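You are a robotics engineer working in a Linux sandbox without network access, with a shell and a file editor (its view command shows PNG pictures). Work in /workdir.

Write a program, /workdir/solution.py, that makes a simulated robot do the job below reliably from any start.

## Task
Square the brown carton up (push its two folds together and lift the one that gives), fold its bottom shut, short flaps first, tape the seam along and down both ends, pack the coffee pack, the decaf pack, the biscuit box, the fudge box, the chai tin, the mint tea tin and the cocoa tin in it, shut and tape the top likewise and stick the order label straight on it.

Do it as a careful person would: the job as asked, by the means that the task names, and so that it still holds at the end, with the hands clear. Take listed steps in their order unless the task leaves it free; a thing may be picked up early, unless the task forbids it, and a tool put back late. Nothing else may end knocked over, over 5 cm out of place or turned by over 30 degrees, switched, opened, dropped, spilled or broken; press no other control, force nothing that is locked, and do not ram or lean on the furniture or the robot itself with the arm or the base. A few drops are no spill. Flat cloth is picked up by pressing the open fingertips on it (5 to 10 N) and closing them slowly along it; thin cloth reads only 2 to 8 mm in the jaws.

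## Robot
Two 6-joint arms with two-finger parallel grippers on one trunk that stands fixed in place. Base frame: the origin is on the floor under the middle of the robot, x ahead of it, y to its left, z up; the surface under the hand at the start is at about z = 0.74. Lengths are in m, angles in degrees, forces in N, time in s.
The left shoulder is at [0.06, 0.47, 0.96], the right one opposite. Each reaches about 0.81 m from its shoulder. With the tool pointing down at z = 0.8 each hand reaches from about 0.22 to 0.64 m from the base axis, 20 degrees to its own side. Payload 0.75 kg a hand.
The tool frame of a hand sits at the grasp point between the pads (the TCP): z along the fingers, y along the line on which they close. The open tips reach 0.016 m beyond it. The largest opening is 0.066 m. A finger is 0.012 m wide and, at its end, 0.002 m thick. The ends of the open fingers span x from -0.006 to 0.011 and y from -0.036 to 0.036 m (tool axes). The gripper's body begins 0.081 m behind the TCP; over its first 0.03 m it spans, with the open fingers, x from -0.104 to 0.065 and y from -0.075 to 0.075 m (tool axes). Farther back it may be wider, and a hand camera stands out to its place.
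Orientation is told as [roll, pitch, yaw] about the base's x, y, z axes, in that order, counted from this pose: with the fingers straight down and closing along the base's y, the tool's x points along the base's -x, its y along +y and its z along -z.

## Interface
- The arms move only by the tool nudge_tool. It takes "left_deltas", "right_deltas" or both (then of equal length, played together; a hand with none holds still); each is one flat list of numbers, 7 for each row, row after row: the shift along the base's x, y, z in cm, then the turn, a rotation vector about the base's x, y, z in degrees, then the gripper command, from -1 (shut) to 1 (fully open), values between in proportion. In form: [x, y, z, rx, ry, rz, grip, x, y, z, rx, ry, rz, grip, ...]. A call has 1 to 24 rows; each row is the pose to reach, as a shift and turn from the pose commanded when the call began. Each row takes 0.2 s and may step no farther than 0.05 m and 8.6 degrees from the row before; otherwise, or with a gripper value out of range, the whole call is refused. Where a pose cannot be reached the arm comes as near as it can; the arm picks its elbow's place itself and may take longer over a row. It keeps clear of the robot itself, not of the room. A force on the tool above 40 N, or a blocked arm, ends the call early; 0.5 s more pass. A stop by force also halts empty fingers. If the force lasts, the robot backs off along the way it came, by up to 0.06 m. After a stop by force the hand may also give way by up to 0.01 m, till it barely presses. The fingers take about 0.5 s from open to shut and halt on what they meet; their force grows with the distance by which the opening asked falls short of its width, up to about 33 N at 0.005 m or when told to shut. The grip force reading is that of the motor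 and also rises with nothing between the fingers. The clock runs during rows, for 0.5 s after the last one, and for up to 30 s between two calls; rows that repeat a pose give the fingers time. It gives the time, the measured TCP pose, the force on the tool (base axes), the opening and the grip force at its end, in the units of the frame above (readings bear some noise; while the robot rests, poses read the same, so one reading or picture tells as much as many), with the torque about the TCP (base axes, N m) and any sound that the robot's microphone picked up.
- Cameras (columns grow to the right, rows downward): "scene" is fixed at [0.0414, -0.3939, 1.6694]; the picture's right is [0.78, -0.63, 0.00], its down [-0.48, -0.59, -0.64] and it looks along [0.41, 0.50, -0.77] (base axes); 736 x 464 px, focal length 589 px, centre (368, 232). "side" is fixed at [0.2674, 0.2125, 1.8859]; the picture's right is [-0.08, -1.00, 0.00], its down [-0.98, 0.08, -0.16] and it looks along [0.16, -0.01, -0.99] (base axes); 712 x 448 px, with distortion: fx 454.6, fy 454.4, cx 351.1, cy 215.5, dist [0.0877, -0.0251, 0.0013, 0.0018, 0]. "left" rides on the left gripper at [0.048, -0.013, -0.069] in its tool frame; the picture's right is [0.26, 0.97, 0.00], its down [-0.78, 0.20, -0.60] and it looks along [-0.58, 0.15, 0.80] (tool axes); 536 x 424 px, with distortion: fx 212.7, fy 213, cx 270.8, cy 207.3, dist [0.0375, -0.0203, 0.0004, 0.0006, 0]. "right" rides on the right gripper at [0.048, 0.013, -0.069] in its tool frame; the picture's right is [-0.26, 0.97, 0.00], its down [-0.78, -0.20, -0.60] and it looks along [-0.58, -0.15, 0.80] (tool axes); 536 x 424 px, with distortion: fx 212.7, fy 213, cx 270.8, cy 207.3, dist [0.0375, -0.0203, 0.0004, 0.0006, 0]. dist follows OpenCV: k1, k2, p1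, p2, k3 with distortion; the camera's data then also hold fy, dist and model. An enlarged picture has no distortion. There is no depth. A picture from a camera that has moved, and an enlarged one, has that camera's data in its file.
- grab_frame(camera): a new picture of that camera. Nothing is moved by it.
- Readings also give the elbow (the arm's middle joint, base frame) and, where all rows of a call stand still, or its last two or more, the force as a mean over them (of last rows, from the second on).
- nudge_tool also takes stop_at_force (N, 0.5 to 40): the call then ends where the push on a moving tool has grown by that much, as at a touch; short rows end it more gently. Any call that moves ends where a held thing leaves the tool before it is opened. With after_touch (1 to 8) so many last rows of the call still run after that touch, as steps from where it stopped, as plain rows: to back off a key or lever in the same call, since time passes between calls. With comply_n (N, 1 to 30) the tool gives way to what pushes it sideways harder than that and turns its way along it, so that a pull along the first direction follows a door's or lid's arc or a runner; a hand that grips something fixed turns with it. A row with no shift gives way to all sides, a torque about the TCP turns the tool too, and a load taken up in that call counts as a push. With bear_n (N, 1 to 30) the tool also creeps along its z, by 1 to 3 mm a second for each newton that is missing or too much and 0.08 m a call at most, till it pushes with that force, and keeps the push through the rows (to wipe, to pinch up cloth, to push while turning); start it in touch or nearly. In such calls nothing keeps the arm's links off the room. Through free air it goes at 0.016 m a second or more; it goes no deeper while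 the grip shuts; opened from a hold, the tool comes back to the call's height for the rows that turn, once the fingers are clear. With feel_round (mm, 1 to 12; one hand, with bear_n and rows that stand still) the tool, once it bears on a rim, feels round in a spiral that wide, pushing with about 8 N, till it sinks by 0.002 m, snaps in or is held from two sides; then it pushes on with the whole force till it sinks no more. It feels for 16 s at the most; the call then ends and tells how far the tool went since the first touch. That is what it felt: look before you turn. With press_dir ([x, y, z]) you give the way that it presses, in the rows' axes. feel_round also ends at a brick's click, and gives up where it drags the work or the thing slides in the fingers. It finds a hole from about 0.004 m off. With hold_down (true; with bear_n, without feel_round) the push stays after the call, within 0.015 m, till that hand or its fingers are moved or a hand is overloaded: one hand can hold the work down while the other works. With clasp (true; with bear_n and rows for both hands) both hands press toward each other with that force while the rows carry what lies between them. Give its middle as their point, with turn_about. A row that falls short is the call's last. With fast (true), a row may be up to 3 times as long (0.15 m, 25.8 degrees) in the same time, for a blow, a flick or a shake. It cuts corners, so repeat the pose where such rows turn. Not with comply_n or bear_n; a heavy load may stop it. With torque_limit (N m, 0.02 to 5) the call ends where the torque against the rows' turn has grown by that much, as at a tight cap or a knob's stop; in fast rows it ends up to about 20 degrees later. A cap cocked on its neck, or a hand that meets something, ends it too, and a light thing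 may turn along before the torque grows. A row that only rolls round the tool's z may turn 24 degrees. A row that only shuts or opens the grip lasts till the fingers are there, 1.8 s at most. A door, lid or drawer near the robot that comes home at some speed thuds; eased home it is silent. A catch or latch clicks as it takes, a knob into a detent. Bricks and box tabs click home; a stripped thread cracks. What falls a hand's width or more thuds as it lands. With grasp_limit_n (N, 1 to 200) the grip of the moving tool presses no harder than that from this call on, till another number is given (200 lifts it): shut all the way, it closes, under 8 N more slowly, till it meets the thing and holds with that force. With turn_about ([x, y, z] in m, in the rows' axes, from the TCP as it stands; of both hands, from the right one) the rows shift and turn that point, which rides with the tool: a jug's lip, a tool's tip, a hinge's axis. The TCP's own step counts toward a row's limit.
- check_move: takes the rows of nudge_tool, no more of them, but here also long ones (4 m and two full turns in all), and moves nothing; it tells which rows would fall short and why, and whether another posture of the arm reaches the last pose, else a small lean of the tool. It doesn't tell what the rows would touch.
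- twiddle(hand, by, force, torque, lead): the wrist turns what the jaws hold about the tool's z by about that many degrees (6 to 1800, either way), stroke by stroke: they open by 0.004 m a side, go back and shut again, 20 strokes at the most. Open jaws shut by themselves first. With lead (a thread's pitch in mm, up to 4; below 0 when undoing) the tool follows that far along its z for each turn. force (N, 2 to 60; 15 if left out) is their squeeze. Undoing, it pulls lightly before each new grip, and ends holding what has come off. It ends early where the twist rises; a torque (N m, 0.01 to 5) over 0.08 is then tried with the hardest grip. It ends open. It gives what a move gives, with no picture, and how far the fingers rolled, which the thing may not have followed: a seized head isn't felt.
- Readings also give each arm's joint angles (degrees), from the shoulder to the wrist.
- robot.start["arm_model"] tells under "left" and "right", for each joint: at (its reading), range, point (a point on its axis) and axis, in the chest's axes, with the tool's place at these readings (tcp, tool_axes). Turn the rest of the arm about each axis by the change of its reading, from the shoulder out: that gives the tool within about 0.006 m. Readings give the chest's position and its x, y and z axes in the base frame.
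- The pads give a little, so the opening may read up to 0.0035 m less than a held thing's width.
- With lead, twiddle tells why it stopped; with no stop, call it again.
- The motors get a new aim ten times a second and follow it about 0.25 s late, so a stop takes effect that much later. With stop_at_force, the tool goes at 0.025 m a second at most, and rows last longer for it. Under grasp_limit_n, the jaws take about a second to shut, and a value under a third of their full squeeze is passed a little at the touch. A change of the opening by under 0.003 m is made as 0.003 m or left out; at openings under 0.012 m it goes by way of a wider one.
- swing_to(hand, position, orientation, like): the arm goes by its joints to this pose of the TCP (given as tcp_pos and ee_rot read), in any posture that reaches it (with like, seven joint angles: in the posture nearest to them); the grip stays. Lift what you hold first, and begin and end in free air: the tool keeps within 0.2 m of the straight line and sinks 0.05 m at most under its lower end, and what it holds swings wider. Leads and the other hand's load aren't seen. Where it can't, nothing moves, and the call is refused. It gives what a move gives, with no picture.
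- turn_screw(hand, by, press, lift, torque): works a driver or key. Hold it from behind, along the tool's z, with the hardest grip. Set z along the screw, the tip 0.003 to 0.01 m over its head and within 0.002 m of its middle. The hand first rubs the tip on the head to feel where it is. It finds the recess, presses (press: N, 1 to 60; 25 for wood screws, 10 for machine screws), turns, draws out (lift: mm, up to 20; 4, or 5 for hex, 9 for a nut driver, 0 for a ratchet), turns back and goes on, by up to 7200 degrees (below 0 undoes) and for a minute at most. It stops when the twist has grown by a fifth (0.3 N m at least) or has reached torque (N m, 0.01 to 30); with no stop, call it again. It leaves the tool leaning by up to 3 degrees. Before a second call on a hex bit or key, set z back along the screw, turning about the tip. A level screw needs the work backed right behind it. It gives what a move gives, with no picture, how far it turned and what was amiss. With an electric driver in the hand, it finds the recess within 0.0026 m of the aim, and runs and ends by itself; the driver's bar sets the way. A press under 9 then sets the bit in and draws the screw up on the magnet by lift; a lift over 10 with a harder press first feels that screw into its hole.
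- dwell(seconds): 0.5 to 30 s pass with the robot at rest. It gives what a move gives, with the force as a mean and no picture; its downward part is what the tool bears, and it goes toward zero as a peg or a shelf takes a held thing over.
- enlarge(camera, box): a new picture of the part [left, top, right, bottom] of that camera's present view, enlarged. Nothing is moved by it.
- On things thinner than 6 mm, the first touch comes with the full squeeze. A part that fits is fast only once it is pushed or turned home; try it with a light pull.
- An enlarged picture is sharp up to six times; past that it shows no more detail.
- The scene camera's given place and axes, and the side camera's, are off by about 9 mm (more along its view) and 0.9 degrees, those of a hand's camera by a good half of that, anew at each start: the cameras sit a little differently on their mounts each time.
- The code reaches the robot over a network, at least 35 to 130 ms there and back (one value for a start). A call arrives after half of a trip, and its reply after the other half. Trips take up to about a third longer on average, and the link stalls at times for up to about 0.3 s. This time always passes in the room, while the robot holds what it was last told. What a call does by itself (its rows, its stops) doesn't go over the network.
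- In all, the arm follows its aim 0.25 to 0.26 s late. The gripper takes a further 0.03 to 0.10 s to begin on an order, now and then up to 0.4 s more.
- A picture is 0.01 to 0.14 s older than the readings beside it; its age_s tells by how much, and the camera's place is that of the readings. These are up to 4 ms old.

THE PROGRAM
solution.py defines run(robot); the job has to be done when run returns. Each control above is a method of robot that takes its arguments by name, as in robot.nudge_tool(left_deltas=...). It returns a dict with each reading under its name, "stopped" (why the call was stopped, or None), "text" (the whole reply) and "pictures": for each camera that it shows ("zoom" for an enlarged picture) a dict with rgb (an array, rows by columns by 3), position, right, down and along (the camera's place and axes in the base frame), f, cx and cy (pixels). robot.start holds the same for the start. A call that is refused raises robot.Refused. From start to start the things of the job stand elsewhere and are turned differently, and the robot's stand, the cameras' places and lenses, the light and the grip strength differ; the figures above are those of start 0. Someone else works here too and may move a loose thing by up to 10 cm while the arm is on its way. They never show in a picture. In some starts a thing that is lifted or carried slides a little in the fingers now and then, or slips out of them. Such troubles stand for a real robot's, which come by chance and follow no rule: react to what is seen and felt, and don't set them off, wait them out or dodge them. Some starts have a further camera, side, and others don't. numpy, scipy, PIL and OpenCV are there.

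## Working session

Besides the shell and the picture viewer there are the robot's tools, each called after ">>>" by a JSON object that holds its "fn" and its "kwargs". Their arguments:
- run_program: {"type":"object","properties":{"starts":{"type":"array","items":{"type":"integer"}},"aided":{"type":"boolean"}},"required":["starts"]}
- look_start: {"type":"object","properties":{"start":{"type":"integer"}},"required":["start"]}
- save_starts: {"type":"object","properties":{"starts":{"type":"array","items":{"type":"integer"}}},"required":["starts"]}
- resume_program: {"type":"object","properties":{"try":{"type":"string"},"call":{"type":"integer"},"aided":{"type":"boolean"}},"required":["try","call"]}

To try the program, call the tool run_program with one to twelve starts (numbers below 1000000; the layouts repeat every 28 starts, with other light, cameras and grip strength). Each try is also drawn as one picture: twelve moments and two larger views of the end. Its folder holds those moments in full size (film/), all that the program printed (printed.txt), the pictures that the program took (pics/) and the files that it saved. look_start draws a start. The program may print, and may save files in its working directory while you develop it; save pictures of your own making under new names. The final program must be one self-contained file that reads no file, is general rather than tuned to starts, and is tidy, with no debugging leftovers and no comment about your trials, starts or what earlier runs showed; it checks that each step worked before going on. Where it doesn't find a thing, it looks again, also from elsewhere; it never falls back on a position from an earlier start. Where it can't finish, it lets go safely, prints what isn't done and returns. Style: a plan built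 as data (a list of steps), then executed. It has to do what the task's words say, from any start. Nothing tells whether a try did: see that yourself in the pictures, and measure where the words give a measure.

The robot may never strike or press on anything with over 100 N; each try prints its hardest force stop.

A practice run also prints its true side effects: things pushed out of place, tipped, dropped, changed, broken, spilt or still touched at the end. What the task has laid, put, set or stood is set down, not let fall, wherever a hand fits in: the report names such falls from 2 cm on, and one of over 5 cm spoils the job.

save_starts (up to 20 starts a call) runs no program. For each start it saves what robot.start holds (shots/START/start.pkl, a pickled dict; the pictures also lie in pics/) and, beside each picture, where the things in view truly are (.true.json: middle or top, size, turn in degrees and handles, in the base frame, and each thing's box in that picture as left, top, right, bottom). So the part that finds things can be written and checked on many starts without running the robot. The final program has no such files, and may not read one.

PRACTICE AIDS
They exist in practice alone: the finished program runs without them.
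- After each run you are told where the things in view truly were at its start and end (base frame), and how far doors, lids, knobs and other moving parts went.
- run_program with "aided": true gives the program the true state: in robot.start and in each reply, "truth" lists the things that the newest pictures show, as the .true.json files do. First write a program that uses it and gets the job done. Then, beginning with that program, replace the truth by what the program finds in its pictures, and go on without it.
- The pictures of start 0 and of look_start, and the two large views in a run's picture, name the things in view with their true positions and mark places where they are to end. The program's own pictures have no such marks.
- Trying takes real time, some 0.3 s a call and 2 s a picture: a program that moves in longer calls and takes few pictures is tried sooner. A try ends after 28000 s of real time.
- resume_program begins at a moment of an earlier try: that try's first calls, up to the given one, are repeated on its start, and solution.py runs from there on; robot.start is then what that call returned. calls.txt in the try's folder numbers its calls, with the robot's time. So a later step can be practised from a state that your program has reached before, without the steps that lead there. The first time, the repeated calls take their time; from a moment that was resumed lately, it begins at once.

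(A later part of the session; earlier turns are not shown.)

```bash
cd /workdir; for f in exp_straddle exp_steps exp_pack exp_close exp_tape exp_f exp_label exp; do echo "#### $f"; cat src/$f.py; done
```

```text
#### exp_straddle
def straddle(F, phi, forward=15):
    c,s=math.cos(math.radians(phi)),math.sin(math.radians(phi))
    le=np.interp(phi,[10,90],[15,40]); g=0.066
    at=vec(0,-0.12-0.17*c,0.0045+0.17*s)
    Rm=rot(X,le)@tool_axes(rot(Y,-forward)@-Z,Y)
    return F@Pose(at-Rm@vec(0.0025,-g/2,0.016),Rm)
def across(F,phi):
    c,s=math.cos(math.radians(phi)),math.sin(math.radians(phi))
    return F.R@unit(vec(0,0.24+0.17*c,-0.17*s))*np.interp(phi,[2,20,45,90,135],[16,14,10,6,5])
def experiment(robot):
    rig = Rig(robot); L, R = rig.arms; cal(rig); rig.shot=robot.start; world(rig)
    F=frame(rig); rig.box=(F@Pose(vec(0,-0.085,0.007)),(0.275,0.41,0.014)); Yf=F.R[:,1]
    A=lambda y,z: F@finger(vec(0,0.12+y,z),lean(28,-90),Y,0)
    C=lambda phi: straddle(F,phi).shifted(0.002*Z)
    print(np.round(A(0,0).R[:,0],2),np.round(C(0).R[:,0],2)); jp(L,[A(0,0)]); jp(R,[C(p) for p in range(2,136,10)])
    rig.travel(L,A(0.008,0.05),A(0.008,0.005),grip=-1); rig.travel(R,C(2).shifted(0.05*Z-0.01*Yf),C(2).shifted(-0.01*Yf)); rig.settle(L,R); st(rig,'pre')
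    def fence(p):
        z=np.interp(p,[62,100],[0,0.065])
        return F0@finger(vec(0,0.124-z/math.tan(math.radians(p)),0.002+z),lean(np.interp(p,[62,100],[28,58]),-90),Y,0)
    F0=F
    rig.follow({L:[fence(2)],R:[C(2).shifted(0.003*Yf)]},loads={L:-4*Z},speed=0.03,touching=rig.arms); st(rig,'touch')
    F=F.shifted(0.003*Yf)
    def go(phis,left=True,**o):
        pr=lambda p: -np.interp(p,[80,100],[0,10])*Z
        paths={R:[C(p) for p in phis]}; loads={R:[across(F,p)+pr(p) for p in phis]}
        if left: paths[L]=[fence(p) for p in phis]; loads[L]=[-0.85*(across(F,p)@Yf)*Yf-np.interp(p,[55,62],[4,0])*Z for p in phis]
        rig.follow(paths,loads=loads,touching=rig.arms,speed=0.07,**o); st(rig,str(phis[-1])); ang(rig,'scene')
    go([2]); go([10,20]); go([30,40,50]); go([55,62,70,80]); go([90,100]); zoom(rig,'scene','a0',F@vec(0,-0.05,0.08),0.45)
    rig.follow({L:[L.aim.shifted(0.02*Yf),L.aim.shifted(0.14*Yf+0.06*Z)]},touching=[L]); ang(rig,'scene')
    go([110,120,130,135],False); zoom(rig,'scene','a1',F@vec(0,-0.05,0.08),0.45)
    robot.dwell(seconds=6)
    rig.push(R,*[C(p) for p in (125,115,105,95,85)],load=[-7*Z,-6*Z,-4*Z,-2*Z,0*Z],speed=0.08); ang(rig,'scene')
    rig.move(R,back(R.aim,0.06)); ang(rig,'scene'); zoom(rig,'scene','a2',F@vec(0,-0.05,0.08),0.45)
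#### exp_steps
def topframe(B,near=90):
    h=math.degrees(math.atan2(B.R[1,0],B.R[0,0])); h=near+wrap(h-near,180)
    return Pose(B.p+0.051*Z,rot(Z,h))
def pinch_long(P,out=0,skew=30):
    d=vec(math.sin(math.radians(skew)),0,math.cos(math.radians(skew)))
    return P@Pose(vec(-0.025,0.08675,-0.051-0.086+0.012)-out*d,tool_axes(d,-Y))
def on_flap(T,hinge,outward,th,r,along=0,out=0.0035):
    c,n=math.cos(math.radians(th)),math.sin(math.radians(th))
    normal=outward*c+Z*n
    return T@(hinge+r*(Z*c-outward*n)+out*normal+along*np.cross(outward,Z)), T.R@normal
def stand_up(rig):
    L,R=rig.arms
    B=boxframe(rig,'scene'); rig.box=(B,(0.25,0.18,0.275))
    E=Pose(vec(0.39,-0.05,0.877),np.column_stack([Y,X,-Z]))
    def P(t):
        P=B.toward(E,t); P.p[2]=TABLE+np.abs(P.R[2])@vec(0.1235,0.0885,0.137)+0.025; return P
    rig.travel(R,pinch_long(B,0.07),pinch_long(B,0.04),grip=0.3); rig.settle(R)
    rig.move(R,pinch_long(B),speed=0.08); rig.push(R,R.aim,grip=-1,hold=3); st(rig,'pinched','r')
    path=[pinch_long(P(u)) for u in np.arange(0,17)/16]; jp(R,path)
    rig.push(R,*path,speed=0.12,spin=30); st(rig,'up','r'); boxframe(rig,'scene')
    rig.push(R,pinch_long(E)); st(rig,'down','r')
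    rig.push(R,R.aim,grip=0.3,hold=2); rig.move(R,back(R.aim,0.07)); B=boxframe(rig,'scene')
    return B
def short_flaps(rig,B,most=150,hold=8,N=7):
    L,R=rig.arms; T=topframe(B)
    def hand(a,th,out=0.0035):
        s=a.side; p,n=on_flap(T,vec(s*0.12175,-0.042,-0.004),s*X,th,0.055,0,out)
        d=T.R@vec(-s*math.tan(math.radians(45*(1-th/150))),-math.tan(math.radians(25)),-1)
        return finger(p,d,T.R@X,0),n
    for a in rig.arms:
        print(np.round(hand(a,90)[0].R[:,0],2)); jp(a,[hand(a,t)[0] for t in range(0,most+1,10)])
    for a in (R,L): rig.travel(a,hand(a,0,0.035)[0],hand(a,0,0.012)[0],grip=-1)
    rig.settle(L,R)
    def fold(ths,N=N,**o): rig.follow({a:[hand(a,t)[0] for t in ths] for a in rig.arms},loads={a:[-N*min(1,t/30)*hand(a,t)[1] for t in ths] for a in rig.arms},speed=0.08,touching=rig.arms,**o); st(rig,str(ths[-1])); boxframe(rig,'scene')
    fold([0,10,20,30,40]); fold([50,60,70,80,90]); fold([100,110,120]); fold([130,140,most]); zoom(rig,'scene','a2',B.p+0.03*Z,0.5)
    rig.take(rig.robot.dwell(seconds=hold)); st(rig,'held')
    fold([135,120,105],3); fold([90,75],0)
    rig.follow({a:[a.aim.shifted(0.14*Z+a.side*0.05*Y)] for a in rig.arms})
def yaw_box(rig,B,to,at):
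    L,R=rig.arms
    T=topframe(B); h=math.degrees(math.atan2(T.R[1,0],T.R[0,0]))
    E=T.turned(Z,to-h); E.p=vec(*at,T.p[2])
    path=[T.toward(E,t).shifted(0.02*Z) for t in np.linspace(0,1,6)]
    grasp=lambda P,out,g: P@Pose(vec(0,0.08675,0.074+out),tool_axes(-Z,Y*g))
    g=max((1,-1),key=lambda g: min(R.slack(grasp(P,0,g)) for P in path))
    rig.travel(R,grasp(T,0.07,g),grasp(T,0.04,g),grip=0.3); rig.settle(R)
    rig.move(R,grasp(T,0,g),speed=0.08); rig.push(R,R.aim,grip=-1,hold=3); st(rig,'pinched','r')
    rig.push(R,*[grasp(P,0,g) for P in path+[E]],speed=0.1,spin=40); st(rig,'turned','r')
    rig.push(R,R.aim,grip=0.3,hold=2); rig.move(R,back(R.aim,0.07)); B=boxframe(rig,'scene'); rig.box=(B,(0.25,0.18,0.275))
    return B
def hd(P): return math.degrees(math.atan2(P.R[1,0],P.R[0,0]))
def long_flaps(rig,B,N=7,x0=-0.06,rest=0):
    L,R=rig.arms
    T=topframe(B,0); h=hd(T); own=lambda a,t: max(t,min(t,15)+rest) if a is L else t
    def hand(a,th,out=0.0035):
        s=a.side; p,n=on_flap(T,vec(x0+(0.033 if s>0 else 0.01),s*0.08675,0),s*Y,th,np.interp(th,[0,45],[0.076,0.064]),0,out)
        if s>0: return finger(p,lean(45,h-90),-heading(h),-0.033),n
        return finger(p,lean(52,h+90),-heading(h),0),n
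    for a in rig.arms: print(np.round(hand(a,0)[0].R[:,0],2)); jp(a,[hand(a,t)[0] for t in range(0,91,10)])
    for a,g in ((R,-1),(L,1)): rig.travel(a,hand(a,own(a,0),0.035)[0],hand(a,own(a,0),0.012)[0],grip=g)
    rig.settle(L,R)
    ths=range(0,91,10)
    rig.follow({a:[hand(a,own(a,t))[0] for t in ths] for a in rig.arms},loads={a:[-N*min(1,0.2+t/20)*hand(a,own(a,t))[1] for t in ths] for a in rig.arms},speed=0.06,touching=rig.arms); st(rig,'folded'); boxframe(rig,'scene')
    P=L.aim; pivot=P@vec(0.0025,-0.033,0.016)
    way=[P.turned(T.R[:,1],7,pivot).turned(Z,t,pivot) for t in (0,13,26,38)]+[P.turned(Z,38,pivot)]; jp(L,way)
    rig.push(L,*way,load=[-N*Z]*4+[-2.2*N*Z],spin=25); st(rig,'pivoted'); B=boxframe(rig,'scene'); zoom(rig,'scene','a0',B.p+0.03*Z,0.4)
    rig.move(R,R.aim.shifted(0.015*Z),back(R.aim,0.12).shifted(0.03*Z)); st(rig,'let go'); return boxframe(rig,'scene')
def find_gun(rig):
    L,R=rig.arms; gun=tape_gun(); views=[]
    for p in (vec(0.46,-0.5,0.93),vec(0.52,-0.42,0.9)):
        rig.travel(R,Pose(p,rot(Y,-15)@DOWN),grip=1); views.append(rig.look('right'))
    place,fit=search(views,gun,((0.35,-0.6),(0.6,-0.25))); gun.stand(*place); n=refine(views,gun); print('gun',gun.place,fit,n)
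    G=gun.pose.shifted(0.029*Z); KEEP['G']=(G.p,G.R); return G
ROLLER=vec(0.1415,-0.0505,0)
def gun_grip(lam=45,u=-0.052,out=0):
    d=vec(math.sin(math.radians(lam)),0,-math.cos(math.radians(lam)))
    return Pose(vec(u,-0.017,0)-out*d,tool_axes(d,Y*SG))
def gun_at(T,x,z,pitch):
    """gun pose with the roller's centre at (x,0,z) in the top frame"""
    Rm=rot(Y,pitch)@rot(X,90)
    return T@Pose(vec(x,0,z)-Rm@ROLLER,Rm)
SG=-1
GUN_BALLS=np.array([[u,-0.017,0,0.02] for u in (-0.14,-0.11,-0.08)]+[[0.036,0.0085,0,0.06],[0.095,-0.025,0,0.035],[0.138,-0.044,0,0.032]])
def take_gun(rig,G,W=5.5):
    L,R=rig.arms; g=gun_grip()
    rig.travel(R,(G@g).shifted(0.05*Z),grip=0.6); rig.settle(R); rig.move(R,G@g,speed=0.08); st(rig,'at gun','r')
    rig.push(R,R.aim,grip=-1,hold=4,grasp_limit_n=200); st(rig,'gripped','r'); gun(rig,'right')
    R.carry(np.column_stack([g.inv()@GUN_BALLS[:,:3],GUN_BALLS[:,3]]),W,g.inv()@vec(0.025,-0.005,0),g.inv()@ROLLER)
    rig.push(R,R.aim.shifted(0.08*Z),speed=0.1); st(rig,'lifted','r'); gun(rig,'right')
def gun(rig,cam=None):
    if cam: rig.look(cam)
    t=truth(rig).get('red tape gun'); P=rig.right.pose@gun_grip().inv()
    if t: print('      gun',ints(1000*np.array(t['centre'])),t['yaw'],t.get('tilt'),'model',ints(1000*P.p),ints(Rotation.from_matrix(P.R).as_euler('xyz',degrees=True)))
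def put_gun(rig,G):
    L,R=rig.arms; g=gun_grip()
    rig.travel(R,(G@g).shifted(0.06*Z),speed=0.15,spin=30); rig.move(R,(G@g).shifted(0.012*Z)); rig.settle(R); st(rig,'above','r')
    rig.push(R,G@g,load=-5*Z); st(rig,'down','r'); R.carry(); R.load=np.zeros(3)
    rig.push(R,R.aim,grip=0.6,hold=2); rig.move(R,R.aim.shifted(0.07*Z)); gun(rig,'right'); st(rig,'up','r')
def flip(rig,B,N=6,a=0.012,b=-0.036):
    L,R=rig.arms; T=topframe(B,0).shifted(-0.051*Z); h=hd(T); Ty=T.R[:,1]
    def hand(arm,x,z,roll,out=0):
        s=arm.side; p=T@vec(x,s*(0.0885+out),0); p[2]=TABLE+z; d=lean(81,h-90*s)
        return finger(p,d,rot(d,roll*s)@(-s*heading(h)),0)
    z0=0.137+b; z1=0.0545-b
    for arm in rig.arms: jp(arm,[hand(arm,*w) for w in ((a,z0,55),(a,0.21,55),(a,0.21,120),(a+0.03,0.21,170),(a-0.03,z1,170))])
    for arm in rig.arms: rig.travel(arm,hand(arm,a,z0+0.02,55,0.04),hand(arm,a,z0,55,0.012),grip=-1)
    rig.settle(L,R)
    def go(*way,N=N,speed=0.1,**o):
        rig.follow({arm:[hand(arm,*w) for w in way] for arm in rig.arms},loads={arm:-arm.side*N*Ty for arm in rig.arms},touching=rig.arms,speed=speed,**o); st(rig,str(way[-1]))
        B=boxframe(rig,'scene'); print('      theta %.0f'%math.degrees(math.atan2(B.R[:,2]@heading(h),-B.R[2,2]))); return B
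    go((a,z0,55),hold=1)
    go((a,0.21,55)); zoom(rig,'scene','a0',B.p,0.5)
    go((a+0.015,0.21,125)); go((a+0.03,0.21,170)); zoom(rig,'scene','a1',B.p,0.5)
    go((a+0.03,0.15,170),hold=4); go((a-0.01,0.12,170),(a-0.03,z1,170)); zoom(rig,'scene','a2',B.p,0.5)
    go((a-0.03,z1,170,0.005),N=0); B=go((a-0.03,z1+0.02,170,0.04),N=0); zoom(rig,'scene','a3',B.p,0.5); return B
#### exp_pack
FLOOR,RIM=-0.0965,0.086
SLOTS={"coffee pack":(-0.055,0.058),"decaf pack":(0.055,0.058),"biscuit box":(-0.045,-0.058),"fudge box":(0.06,-0.058),"chai tin":(0.06,-0.003),"mint tea tin":(0,-0.003),"cocoa tin":(-0.06,-0.003)}
def grasps(size,loose=False):
    """(cost, tool pose in the item's frame)"""
    spare=(size[0]-size[1])/2
    for yaw in range(0,360,180 if spare else 90):
        for u in ((0,-0.8*spare,0.8*spare) if spare else (0,)):
            for tilt in (0,-12,12,-24,24,-35,35,-45,45):
                for skew,side in (((0,0),(14,0),(-14,0),(14,12),(-14,12),(14,-12),(-14,-12),(0,12),(0,-12)) if loose else ((0,0),)):
                    g=finger(vec(u,0,0.012),lean(tilt,0),Y,0)
                    g=g.turned(X,side,vec(u,0,0.016)).turned(Z,skew,vec(u,0,0))
                    yield abs(u)/0.02+(tilt/30)**2+abs(skew)/5+abs(side)/4,Pose(R=rot(Z,yaw))@g
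def hand_fit(T,pose):
    p=(T.inv()@pose)@HAND_HULL; p=p[p[:,2]<RIM+0.012]
    return (vec(0.12,0.085)-np.abs(p[:,:2])).min(initial=0.1)
def way_in(arm,T,slot,size,g):
    """poses from above the box down to the slot, and the least room"""
    best=None; s=np.sign(round(slot[1]*30))
    for yaw in range(0,360,180):
        gg=Pose(R=rot(Z,yaw))@g
        if abs(gg.R[1,1])<0.9: gg=Pose(R=rot(Z,90))@gg
        for tilt in ((20,24,28) if s else (0,)):
            for dx in (0,-0.008,0.008):
                S=Pose(vec(slot[0]+dx,slot[1],FLOOR+0.003)).turned(X,s*tilt,vec(0,slot[1]-s*size[1]/2,FLOOR+0.003))
                low=T@S@gg; mid=low.shifted(0.1*Z)
                room=hand_fit(T,low); slack=min(arm.slack(low),arm.slack(mid))
                score=min(room,0.012)/0.003+min(slack,6)/2-abs(dx)/0.02-tilt/30
                if room>0.005 and slack>1 and (best is None or score>best[0]):
                    radial=unit((mid.p-arm.shoulder)*vec(1,1,0))
                    for t in (0,10,20,30):
                        top=mid.shifted(0.115*Z).turned(np.cross(radial,Z),t)
                        if arm.slack(top)>1: best=(score,[top,mid,low],room,slack); break
    return best
def plan_pack(rig,T,name,P,size,arms):
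    options=[]
    for arm in arms:
        room=rig.clearance(arm,size[1]+0.012)
        for cost,g in grasps(size):
            at=P@g; slack=min(arm.slack(at),arm.slack(back(at,0.05).shifted(0.02*Z)))
            if slack<1: continue
            free=room(arm.postures(at)[0][0])
            if free<0.001: continue
            w=way_in(arm,T,SLOTS[name],size,g)
            if w: options.append((w[0]-cost+min(free,0.006)/0.002+min(slack,6)/2,arm,g,w,free,slack))
    return max(options,key=lambda o:o[0],default=None)
def plan_fetch(rig,P,size,arms):
    options=[]
    for arm in arms:
        room=rig.clearance(arm,0.066)
        for cost,g in sorted(grasps(size,True),key=lambda c:c[0]):
            at=P@g
            if min(arm.slack(at),arm.slack(back(at,0.05).shifted(0.02*Z)))>0.5 and room(arm.postures(at)[0][0])>0.001: options.append((cost,arm,g)); break
    return min(options,key=lambda o:o[0],default=None)
def move_box(rig,B,E,lift=0.02,load=0):
    T=topframe(B,hd(E)); path=[T.toward(E,t).shifted(lift*Z) for t in np.linspace(0,1,4)]
    opts=[(a,Pose(R=rot(Z,q))@Pose(vec(u,0.08675 if q%180==0 else 0.12175,0.066),tool_axes(lean(t,0),Y*g))) for a in rig.arms for q in (0,90,180,270) for g in (1,-1) for t in (0,-20,20) for u in (0,)]
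    R,g=max(opts,key=lambda o: min(10,*[o[0].slack(P@o[1]) for P in path+[T.shifted(0.06*Z),E.shifted(0.06*Z)]])+5*o[1].R[2,2]**2-40*abs(o[1].p[0]))
    print('move box',R.name,g.p,g.R[:,2])
    rig.travel(R,(T@g).shifted(0.06*Z),(T@g).shifted(0.045*Z),grip=0.3); rig.settle(R)
    rig.move(R,T@g,speed=0.08); rig.push(R,R.aim,grip=-1,hold=3,grasp_limit_n=200); st(rig,'pinched',R.name[0])
    rig.push(R,*[P@g for P in path+[E]],speed=0.1,spin=40); st(rig,'turned',R.name[0])
    rig.push(R,R.aim,grip=0.3,hold=2); rig.move(R,R.aim.shifted(0.06*Z)); B=boxframe(rig,R.name); rig.box=(B.shifted(0.043*Z),(0.25,0.18,0.19)); park(rig,R)
    return B
def park(rig,a): rig.travel(a,Pose(vec(0.3,a.side*0.38-0.08,1.0),DOWN))
def item(rig,name):
    t=truth(rig).get(name) or ITEMS[name]; ITEMS[name]=t
    return Pose(vec(*t['centre'][:2],TABLE),rot(Z,t['yaw'])),t['size']
ITEMS={}
def opening(w): return float(np.clip(w/0.033-1,-1,1))
def pick(rig,arm,at,size,g):
    rig.travel(arm,back(at,0.05).shifted(0.02*Z),back(at,0.03).shifted(0.005*Z),grip=opening(size[1]+0.016)); rig.settle(arm)
    rig.move(arm,at,speed=0.08); f=arm.force; rig.push(arm,at,grip=-1,hold=4,grasp_limit_n=12); st(rig,'gripped',arm.name[0])
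    arm.carry(np.array([[*(g.inv()@vec(u*(size[0]-size[1])/2,0,size[2]/2)),0.03] for u in (-1,0,1)]),0.8,g.inv()@vec(0,0,size[2]/2))
    rig.move(arm,back(at,0.05).shifted(0.02*Z),speed=0.1); st(rig,'lifted',arm.name[0])
def pack(rig,name,T):
    P,size=item(rig,name); rig.known.pop(name,None)
    o=plan_pack(rig,T,name,P,size,rig.arms)
    if not o: print(name,'NO PLAN'); return
    _,arm,g,(_,way,room,slack),free,_=o; print(name,arm.name,'g',ints(1000*g.p),ints(100*g.R[:,2]),'room %.0f free %.0f slack %.0f'%(1000*room,1000*free,slack))
    pick(rig,arm,P@g,size,g)
    rig.travel(arm,way[0]); rig.move(arm,way[1].shifted(0.015*Z),speed=0.12); rig.settle(arm); st(rig,'mid',arm.name[0])
    rig.push(arm,way[2],speed=0.08); st(rig,'low',arm.name[0]); snap(rig,'side','a%d'%list(SLOTS).index(name),[230,90,430,230]) if False else None
    rig.push(arm,way[2],grip=opening(size[1]+0.008),hold=2); arm.carry()
    rig.push(arm,way[1],way[0],speed=0.12)
    B=boxframe(rig,arm.name); t=truth(rig).get(name); Image.fromarray(rig.shot['pictures'][arm.name]['rgb']).save('a%d.png'%list(SLOTS).index(name))
    if t: print('     at',ints(1000*(topframe(B,hd(T)).inv()@vec(*t['centre']))),'yaw %d tilt %d'%(wrap(t['yaw']-hd(T),90),t['tilt']))
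    return topframe(B,hd(T))
def known(rig,names):
    t=json.load(open('/workdir/shots/4/pics/000_scene.true.json')); t=t['things'] if isinstance(t,dict) else t
    for k in SLOTS:
        rig.known.pop(k,None)
        if k in names: ITEMS[k]=next(x for x in t if x['name']==k); rig.known[k]=(Pose(ITEMS[k]['centre'],rot(Z,ITEMS[k]['yaw'])),ITEMS[k]['size'])
def fetch(rig,name,to):
    P,size=item(rig,name); rig.known.pop(name,None); f=plan_fetch(rig,P,size,rig.arms); print('fetch',name,f and (f[0],f[1].name))
    cost,arm,g=f; pick(rig,arm,P@g,size,g)
    g0=g
    rig.travel(arm,(to@g0).shifted(0.05*Z)); rig.settle(arm); rig.push(arm,to@g0); rig.push(arm,arm.aim,grip=1,hold=2); arm.carry(); rig.move(arm,back(arm.aim,0.06).shifted(0.03*Z)); rig.look(arm.name); print(truth(rig).get(name))
#### exp_close
def short2(rig,B,most=122,hold=8,N=6):
    L,R=rig.arms; T=topframe(B,-70)
    def hand(a,th,out=0.0035):
        s=-a.side
        p,n=on_flap(T,vec(s*0.12175,0.042,-0.004),s*X,th,0.055,0,out)
        d=T.R@vec(-s*math.tan(math.radians(np.interp(th,[0,130],[32,8]))),math.tan(math.radians(25)),-1)
        return finger(p,d,-T.R@X,0),n
    for a in rig.arms:
        print(np.round(hand(a,90)[0].R[:,0],2)); jp(a,[hand(a,t)[0] for t in range(0,most+1,10)])
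    for a in (R,L): rig.travel(a,hand(a,0,0.025)[0],hand(a,0,0.012)[0],grip=-1,grasp_limit_n=200)
    rig.settle(L,R)
    def fold(ths,N=N,**o): rig.follow({a:[hand(a,t)[0] for t in ths] for a in rig.arms},loads={a:[-N*min(1,t/100)*hand(a,t)[1] for t in ths] for a in rig.arms},speed=0.08,touching=rig.arms,**o); st(rig,str(ths[-1])); boxframe(rig,'scene')
    fold([0,10,20,30,40]); fold([50,60,70,80,90]); fold([100,110,most]); zoom(rig,'scene','a2',B.p+0.03*Z,0.5)
    rig.take(rig.robot.dwell(seconds=hold)); st(rig,'held')
    fold([105,90],3); fold([75,60],0)
    rig.follow({a:[a.aim.shifted(0.1*Z)] for a in rig.arms}); return boxframe(rig,'scene')
def trap(rig,B,roll=20,most=70):
    L,R=rig.arms; T=topframe(B,-70); h=hd(T)
    Rm=rot(Y,-roll)@tool_axes(lean(12,90),-X)
    W=T@Pose(vec(0.052,0.015,-0.008)-Rm@vec(0.0025,-0.034,0.016),Rm); print(np.round(W.R[:,0],2)); jp(L,[W,W.shifted(0.1*Z)])
    def hand(th,out=0,g=1):
        P=back(finger(vec(0.097,0.08675,0.055),lean(45,180),Y*g,0),out)
        return T@P.turned(X,th,vec(0,0.08675,0))
    for g in (1,-1): jp(R,[hand(t,0,g) for t in (0,20,40,most)]); print(np.round(hand(0,0,g).R[:,0],2))
    g=1 if hand(0,0,1).R[2,0]>0 else -1
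    rig.travel(L,W.shifted(0.14*Z),W.shifted(0.06*Z),grip=1)
    rig.travel(R,hand(0,0.07,g),hand(0,0.05,g),grip=0.0); rig.settle(L,R); rig.move(R,hand(0,0,g),speed=0.08); rig.push(R,R.aim,grip=-1,hold=3); st(rig,'pinched'); boxframe(rig,'scene')
    rig.push(L,W,load=-3*Z); st(rig,'wedge'); boxframe(rig,'scene')
    for ths in ([10,20],[30,45]):
        rig.push(R,*[hand(t,0,g) for t in ths],load=-4*Z,spin=25); st(rig,str(ths[-1])); boxframe(rig,'scene')
    zoom(rig,'scene','a4',T.p,0.4)
    rig.push(L,W.shifted(0.14*Z),speed=0.1); boxframe(rig,'scene'); rig.move(L,L.aim.shifted(0.1*Y))
    rig.push(R,*[hand(t,0,g) for t in (55,most)],load=-4*Z,spin=25); st(rig,'most'); boxframe(rig,'scene'); zoom(rig,'scene','a5',T.p,0.4); rig.robot.dwell(seconds=4)
    rig.push(R,*[hand(t,0,g) for t in (55,40)],spin=25); rig.push(R,R.aim,grip=0,hold=2); rig.move(R,hand(40,0.07,g)); return boxframe(rig,'scene')
#### exp_tape
def tape(rig,T,down=0.058,far=0.058):
    L,R=rig.arms; g=gun_grip(); at=lambda x,z,p: gun_at(T,x,z,p)@g
    Tx=T.R[:,0]; h=hd(T); W=5.5
    def info(tag,name=None,size=0.25):
        P=R.pose@g.inv()@ROLLER; print('  ',tag,'roller',ints(1000*(T.inv()@P)),'push',ints(T.R.T@(R.force+W*Z)),'left e',ints(1000*(L.pose.p-L.aim.p)),'o%.1f'%(1000*R.opening))
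        if name: zoom(rig,'scene',name,P+0.01*Z,size); boxframe(rig)
    def roll(way,speed=0.06,D=16,**o):
        f=[T.R@vec(fx,0,fz) for *_,fx,fz in way]
        rig.follow({R:[at(*w[:3]) for w in way],L:[L.aim]},loads={R:f,L:[-D*Z-0.3*(m@Tx)*Tx for m in f]},touching=rig.arms,speed=speed,spin=25,**o)
    jp(R,[at(*w) for w in ((0.155,0.04,76),(0.155,-down,76),(0.1355,0.016,66),(0,0.012,46),(-0.145,0.012,33),(-0.1355,-down,30),(-0.1355,-down,52),(-0.17,-down,52))])
    rig.travel(R,at(0.152,0.04,76),speed=0.15,spin=30); rig.move(R,at(0.152,-far,76),speed=0.1); rig.settle(R,within=0.003); info('behind')
    N=7
    roll([(0.1355,-far,76,-N,0)],hold=2); info('touch','a0')
    roll([(0.1355,-0.012,70,-N,0)]); info('up')
    roll([(0.1355,0.016,66,-0.7*N,0),(0.116,0.014,62,0,0)]); info('over')
    N=9
    roll([(0.114,0.012,60,0,-N)],hold=1); info('corner')
    def top(x,p):
        nonlocal N
        roll([(x,0.012,p,0,-N)]); info('top %.2f N%.1f'%(x,N)); N+=0.6*(9-(R.force[2]+W))
    top(0.08,55); top(0.04,50)
    hold=finger(T@vec(-0.02,0.062,0),lean(45,h-90),-heading(h),0)
    rig.move(L,L.aim.shifted(0.02*Z),hold.shifted(0.03*Z+0.02*T.R[:,1]),hold.shifted(0.012*Z),speed=0.1)
    rig.push(L,hold,load=-15*Z); boxframe(rig,'scene')
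    top(0,46); top(-0.04,42); top(-0.08,38); top(-0.115,35); info('end','a1',0.4)
    roll([(-0.145,0.012,33,0,-0.6*N),(-0.144,0,31,0,0)]); info('off')
    R.learn_sag(); rig.move(R,at(-0.143,-0.012,30)); rig.settle(R,within=0.003); info('off')
    N=7
    roll([(-0.1355,-0.012,30,N,0)],hold=1); info('wall')
    for z in np.arange(0.04,down,0.008): roll([(-0.1355,-z,34,N,0)]); info('down')
    for p in (40,46,52,56): roll([(-0.1355,-down,p,3,0)]); info('cut %d'%p)
    rig.move(R,at(-0.16,-down,50),at(-0.16,0.03,50)); info('away')
#### exp_f
def est(arm):
    q=arm.joints+arm.offsets; tool=arm.chain(q)[2]
    d=[arm.chain(q+step)[2] for step in np.degrees(1e-4)*np.eye(6)]
    Jv=np.array([(t.p-tool.p)/1e-4 for t in d]); Jw=np.array([np.radians(turn_of(t.R@tool.R.T))/1e-4 for t in d])
    Jc=np.array([(t@arm.contact-tool@arm.contact)/1e-4 for t in d]); Jg=np.array([(t@arm.centre-tool@arm.centre)[2]/1e-4 for t in d])
    tau=-(Jv@arm.force+Jw@arm.torque)-Jg*arm.weight
    fr=JOINT_DRAG*JOINT_STIFFNESS; net=tau-fr*arm.sense; w=1/(fr*(0.3+0.7*(1-np.abs(arm.sense))))
    return -np.linalg.lstsq(np.vstack([Jc*w[:,None],np.eye(3)/10]),np.r_[net*w,0,0,0],rcond=None)[0]
def gunkit(rig,T):
    L,R=rig.arms; g=gun_grip(); at=lambda x,z,p,y=0: gun_at(T.shifted(y*T.R[:,1]),x,z,p)@g; Tx=T.R[:,0]
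    def info(tag,name=None,size=0.2):
        P=T.inv()@R.pose@g.inv(); print('  ',tag,'roller',ints(1000*(P@ROLLER)),'tilt %.1f skew %.1f pitch %.0f'%(math.degrees(P.R[2,2]),math.degrees(P.R[0,2]),math.degrees(math.asin(-P.R[2,0]))),'F',ints(T.R.T@est(R)),'o%.1f'%(1000*R.opening))
        if name: zoom(rig,'scene',name,T@(P@ROLLER)+0.01*Z+0.03*Tx,size)
    def roll(way,speed=0.06,D=16,**o):
        f=[T.R@vec(fx,0,fz) for *_,fx,fz in way]
        rig.follow({R:[at(*w[:-2]) for w in way],L:[L.aim]},loads={R:f,L:[-D*Z-0.3*(m@Tx)*Tx for m in f]},touching=rig.arms,speed=speed,spin=25,**o)
    return at,info,roll
#### exp_label
def label_grip(tilt,skew,g,depth=0.016):
    """tool pose in the label's frame: x from its free end inward"""
    Rm=rot(Y,tilt)@rot(Z,skew)@tool_axes(X,Z*g)
    return Pose(vec(-0.057+depth,0,0)-Rm@vec(0.0025,0,0.016),Rm)
#### exp
START=4
def experiment(robot):
    rig,L,R=begin(robot); known(rig,[])
    B=boxframe(rig,'scene'); rig.box=(B,(0.25,0.18,0.11)); T=topframe(B,0).shifted(0.002*Z); h=hd(T)
    P=Pose(vec(0.645,-0.47,0.815)); E=T@Pose(vec(0,-0.044,0))
    rig.known['gun']=(Pose(vec(0.416,-0.526,0.769),rot(Z,9)),(0.307,0.125,0.058)); rig.known.pop('order label',None); rig.known.pop('red tape gun',None); print(rig.known.keys())
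    room=rig.clearance(R,0.03); opts=[]
    for tilt in (35,):
        for skew in (-30,-20,-10,0,10,20,30):
            for g in (1,-1):
                G=label_grip(tilt,skew,g); s=[R.slack(P@G),R.slack((P@G).shifted(-0.04*X)),R.slack((P@G).shifted(0.05*Z-0.08*X)),R.slack(E@G)]
                print(skew,g,np.round(s),ints(R.postures(P@G)[0][0]),ints(R.postures(E@G)[0][0]),'room %.0f %.0f'%(1000*room(R.postures(P@G)[0][0]),1000*room(R.postures(E@G)[0][0])))
                opts.append((min(min(s),12)-abs(skew)/10,G))
    G=max(opts,key=lambda o:o[0])[1]; KEEP['G']=(G.p,G.R)
    def info(tag,name):
        st(rig,tag,'r'); zoom(rig,'scene',name,R.pose.p+0.03*X,0.16); t=truth(rig).get('order label'); print('    ',t); 
    rig.travel(R,(P@G).shifted(-0.04*X+0.02*Z),(P@G).shifted(-0.035*X),grip=-0.1); rig.settle(R); info('before','a0'); snap(rig,'right','a1')
    rig.move(R,P@G,speed=0.05); rig.settle(R); info('at','a2')
    rig.push(R,R.aim,grip=-1,hold=4); info('gripped','a3'); snap(rig,'right','a4')
    rig.push(R,R.aim.shifted(-0.02*X+0.015*Z)); info('pull','a5')
    rig.push(R,R.aim.shifted(-0.05*X+0.04*Z)); info('pull','a6')
    rig.push(R,R.aim.shifted(-0.02*X+0.06*Z)); info('pull','a7'); snap(rig,'right','a8')
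```

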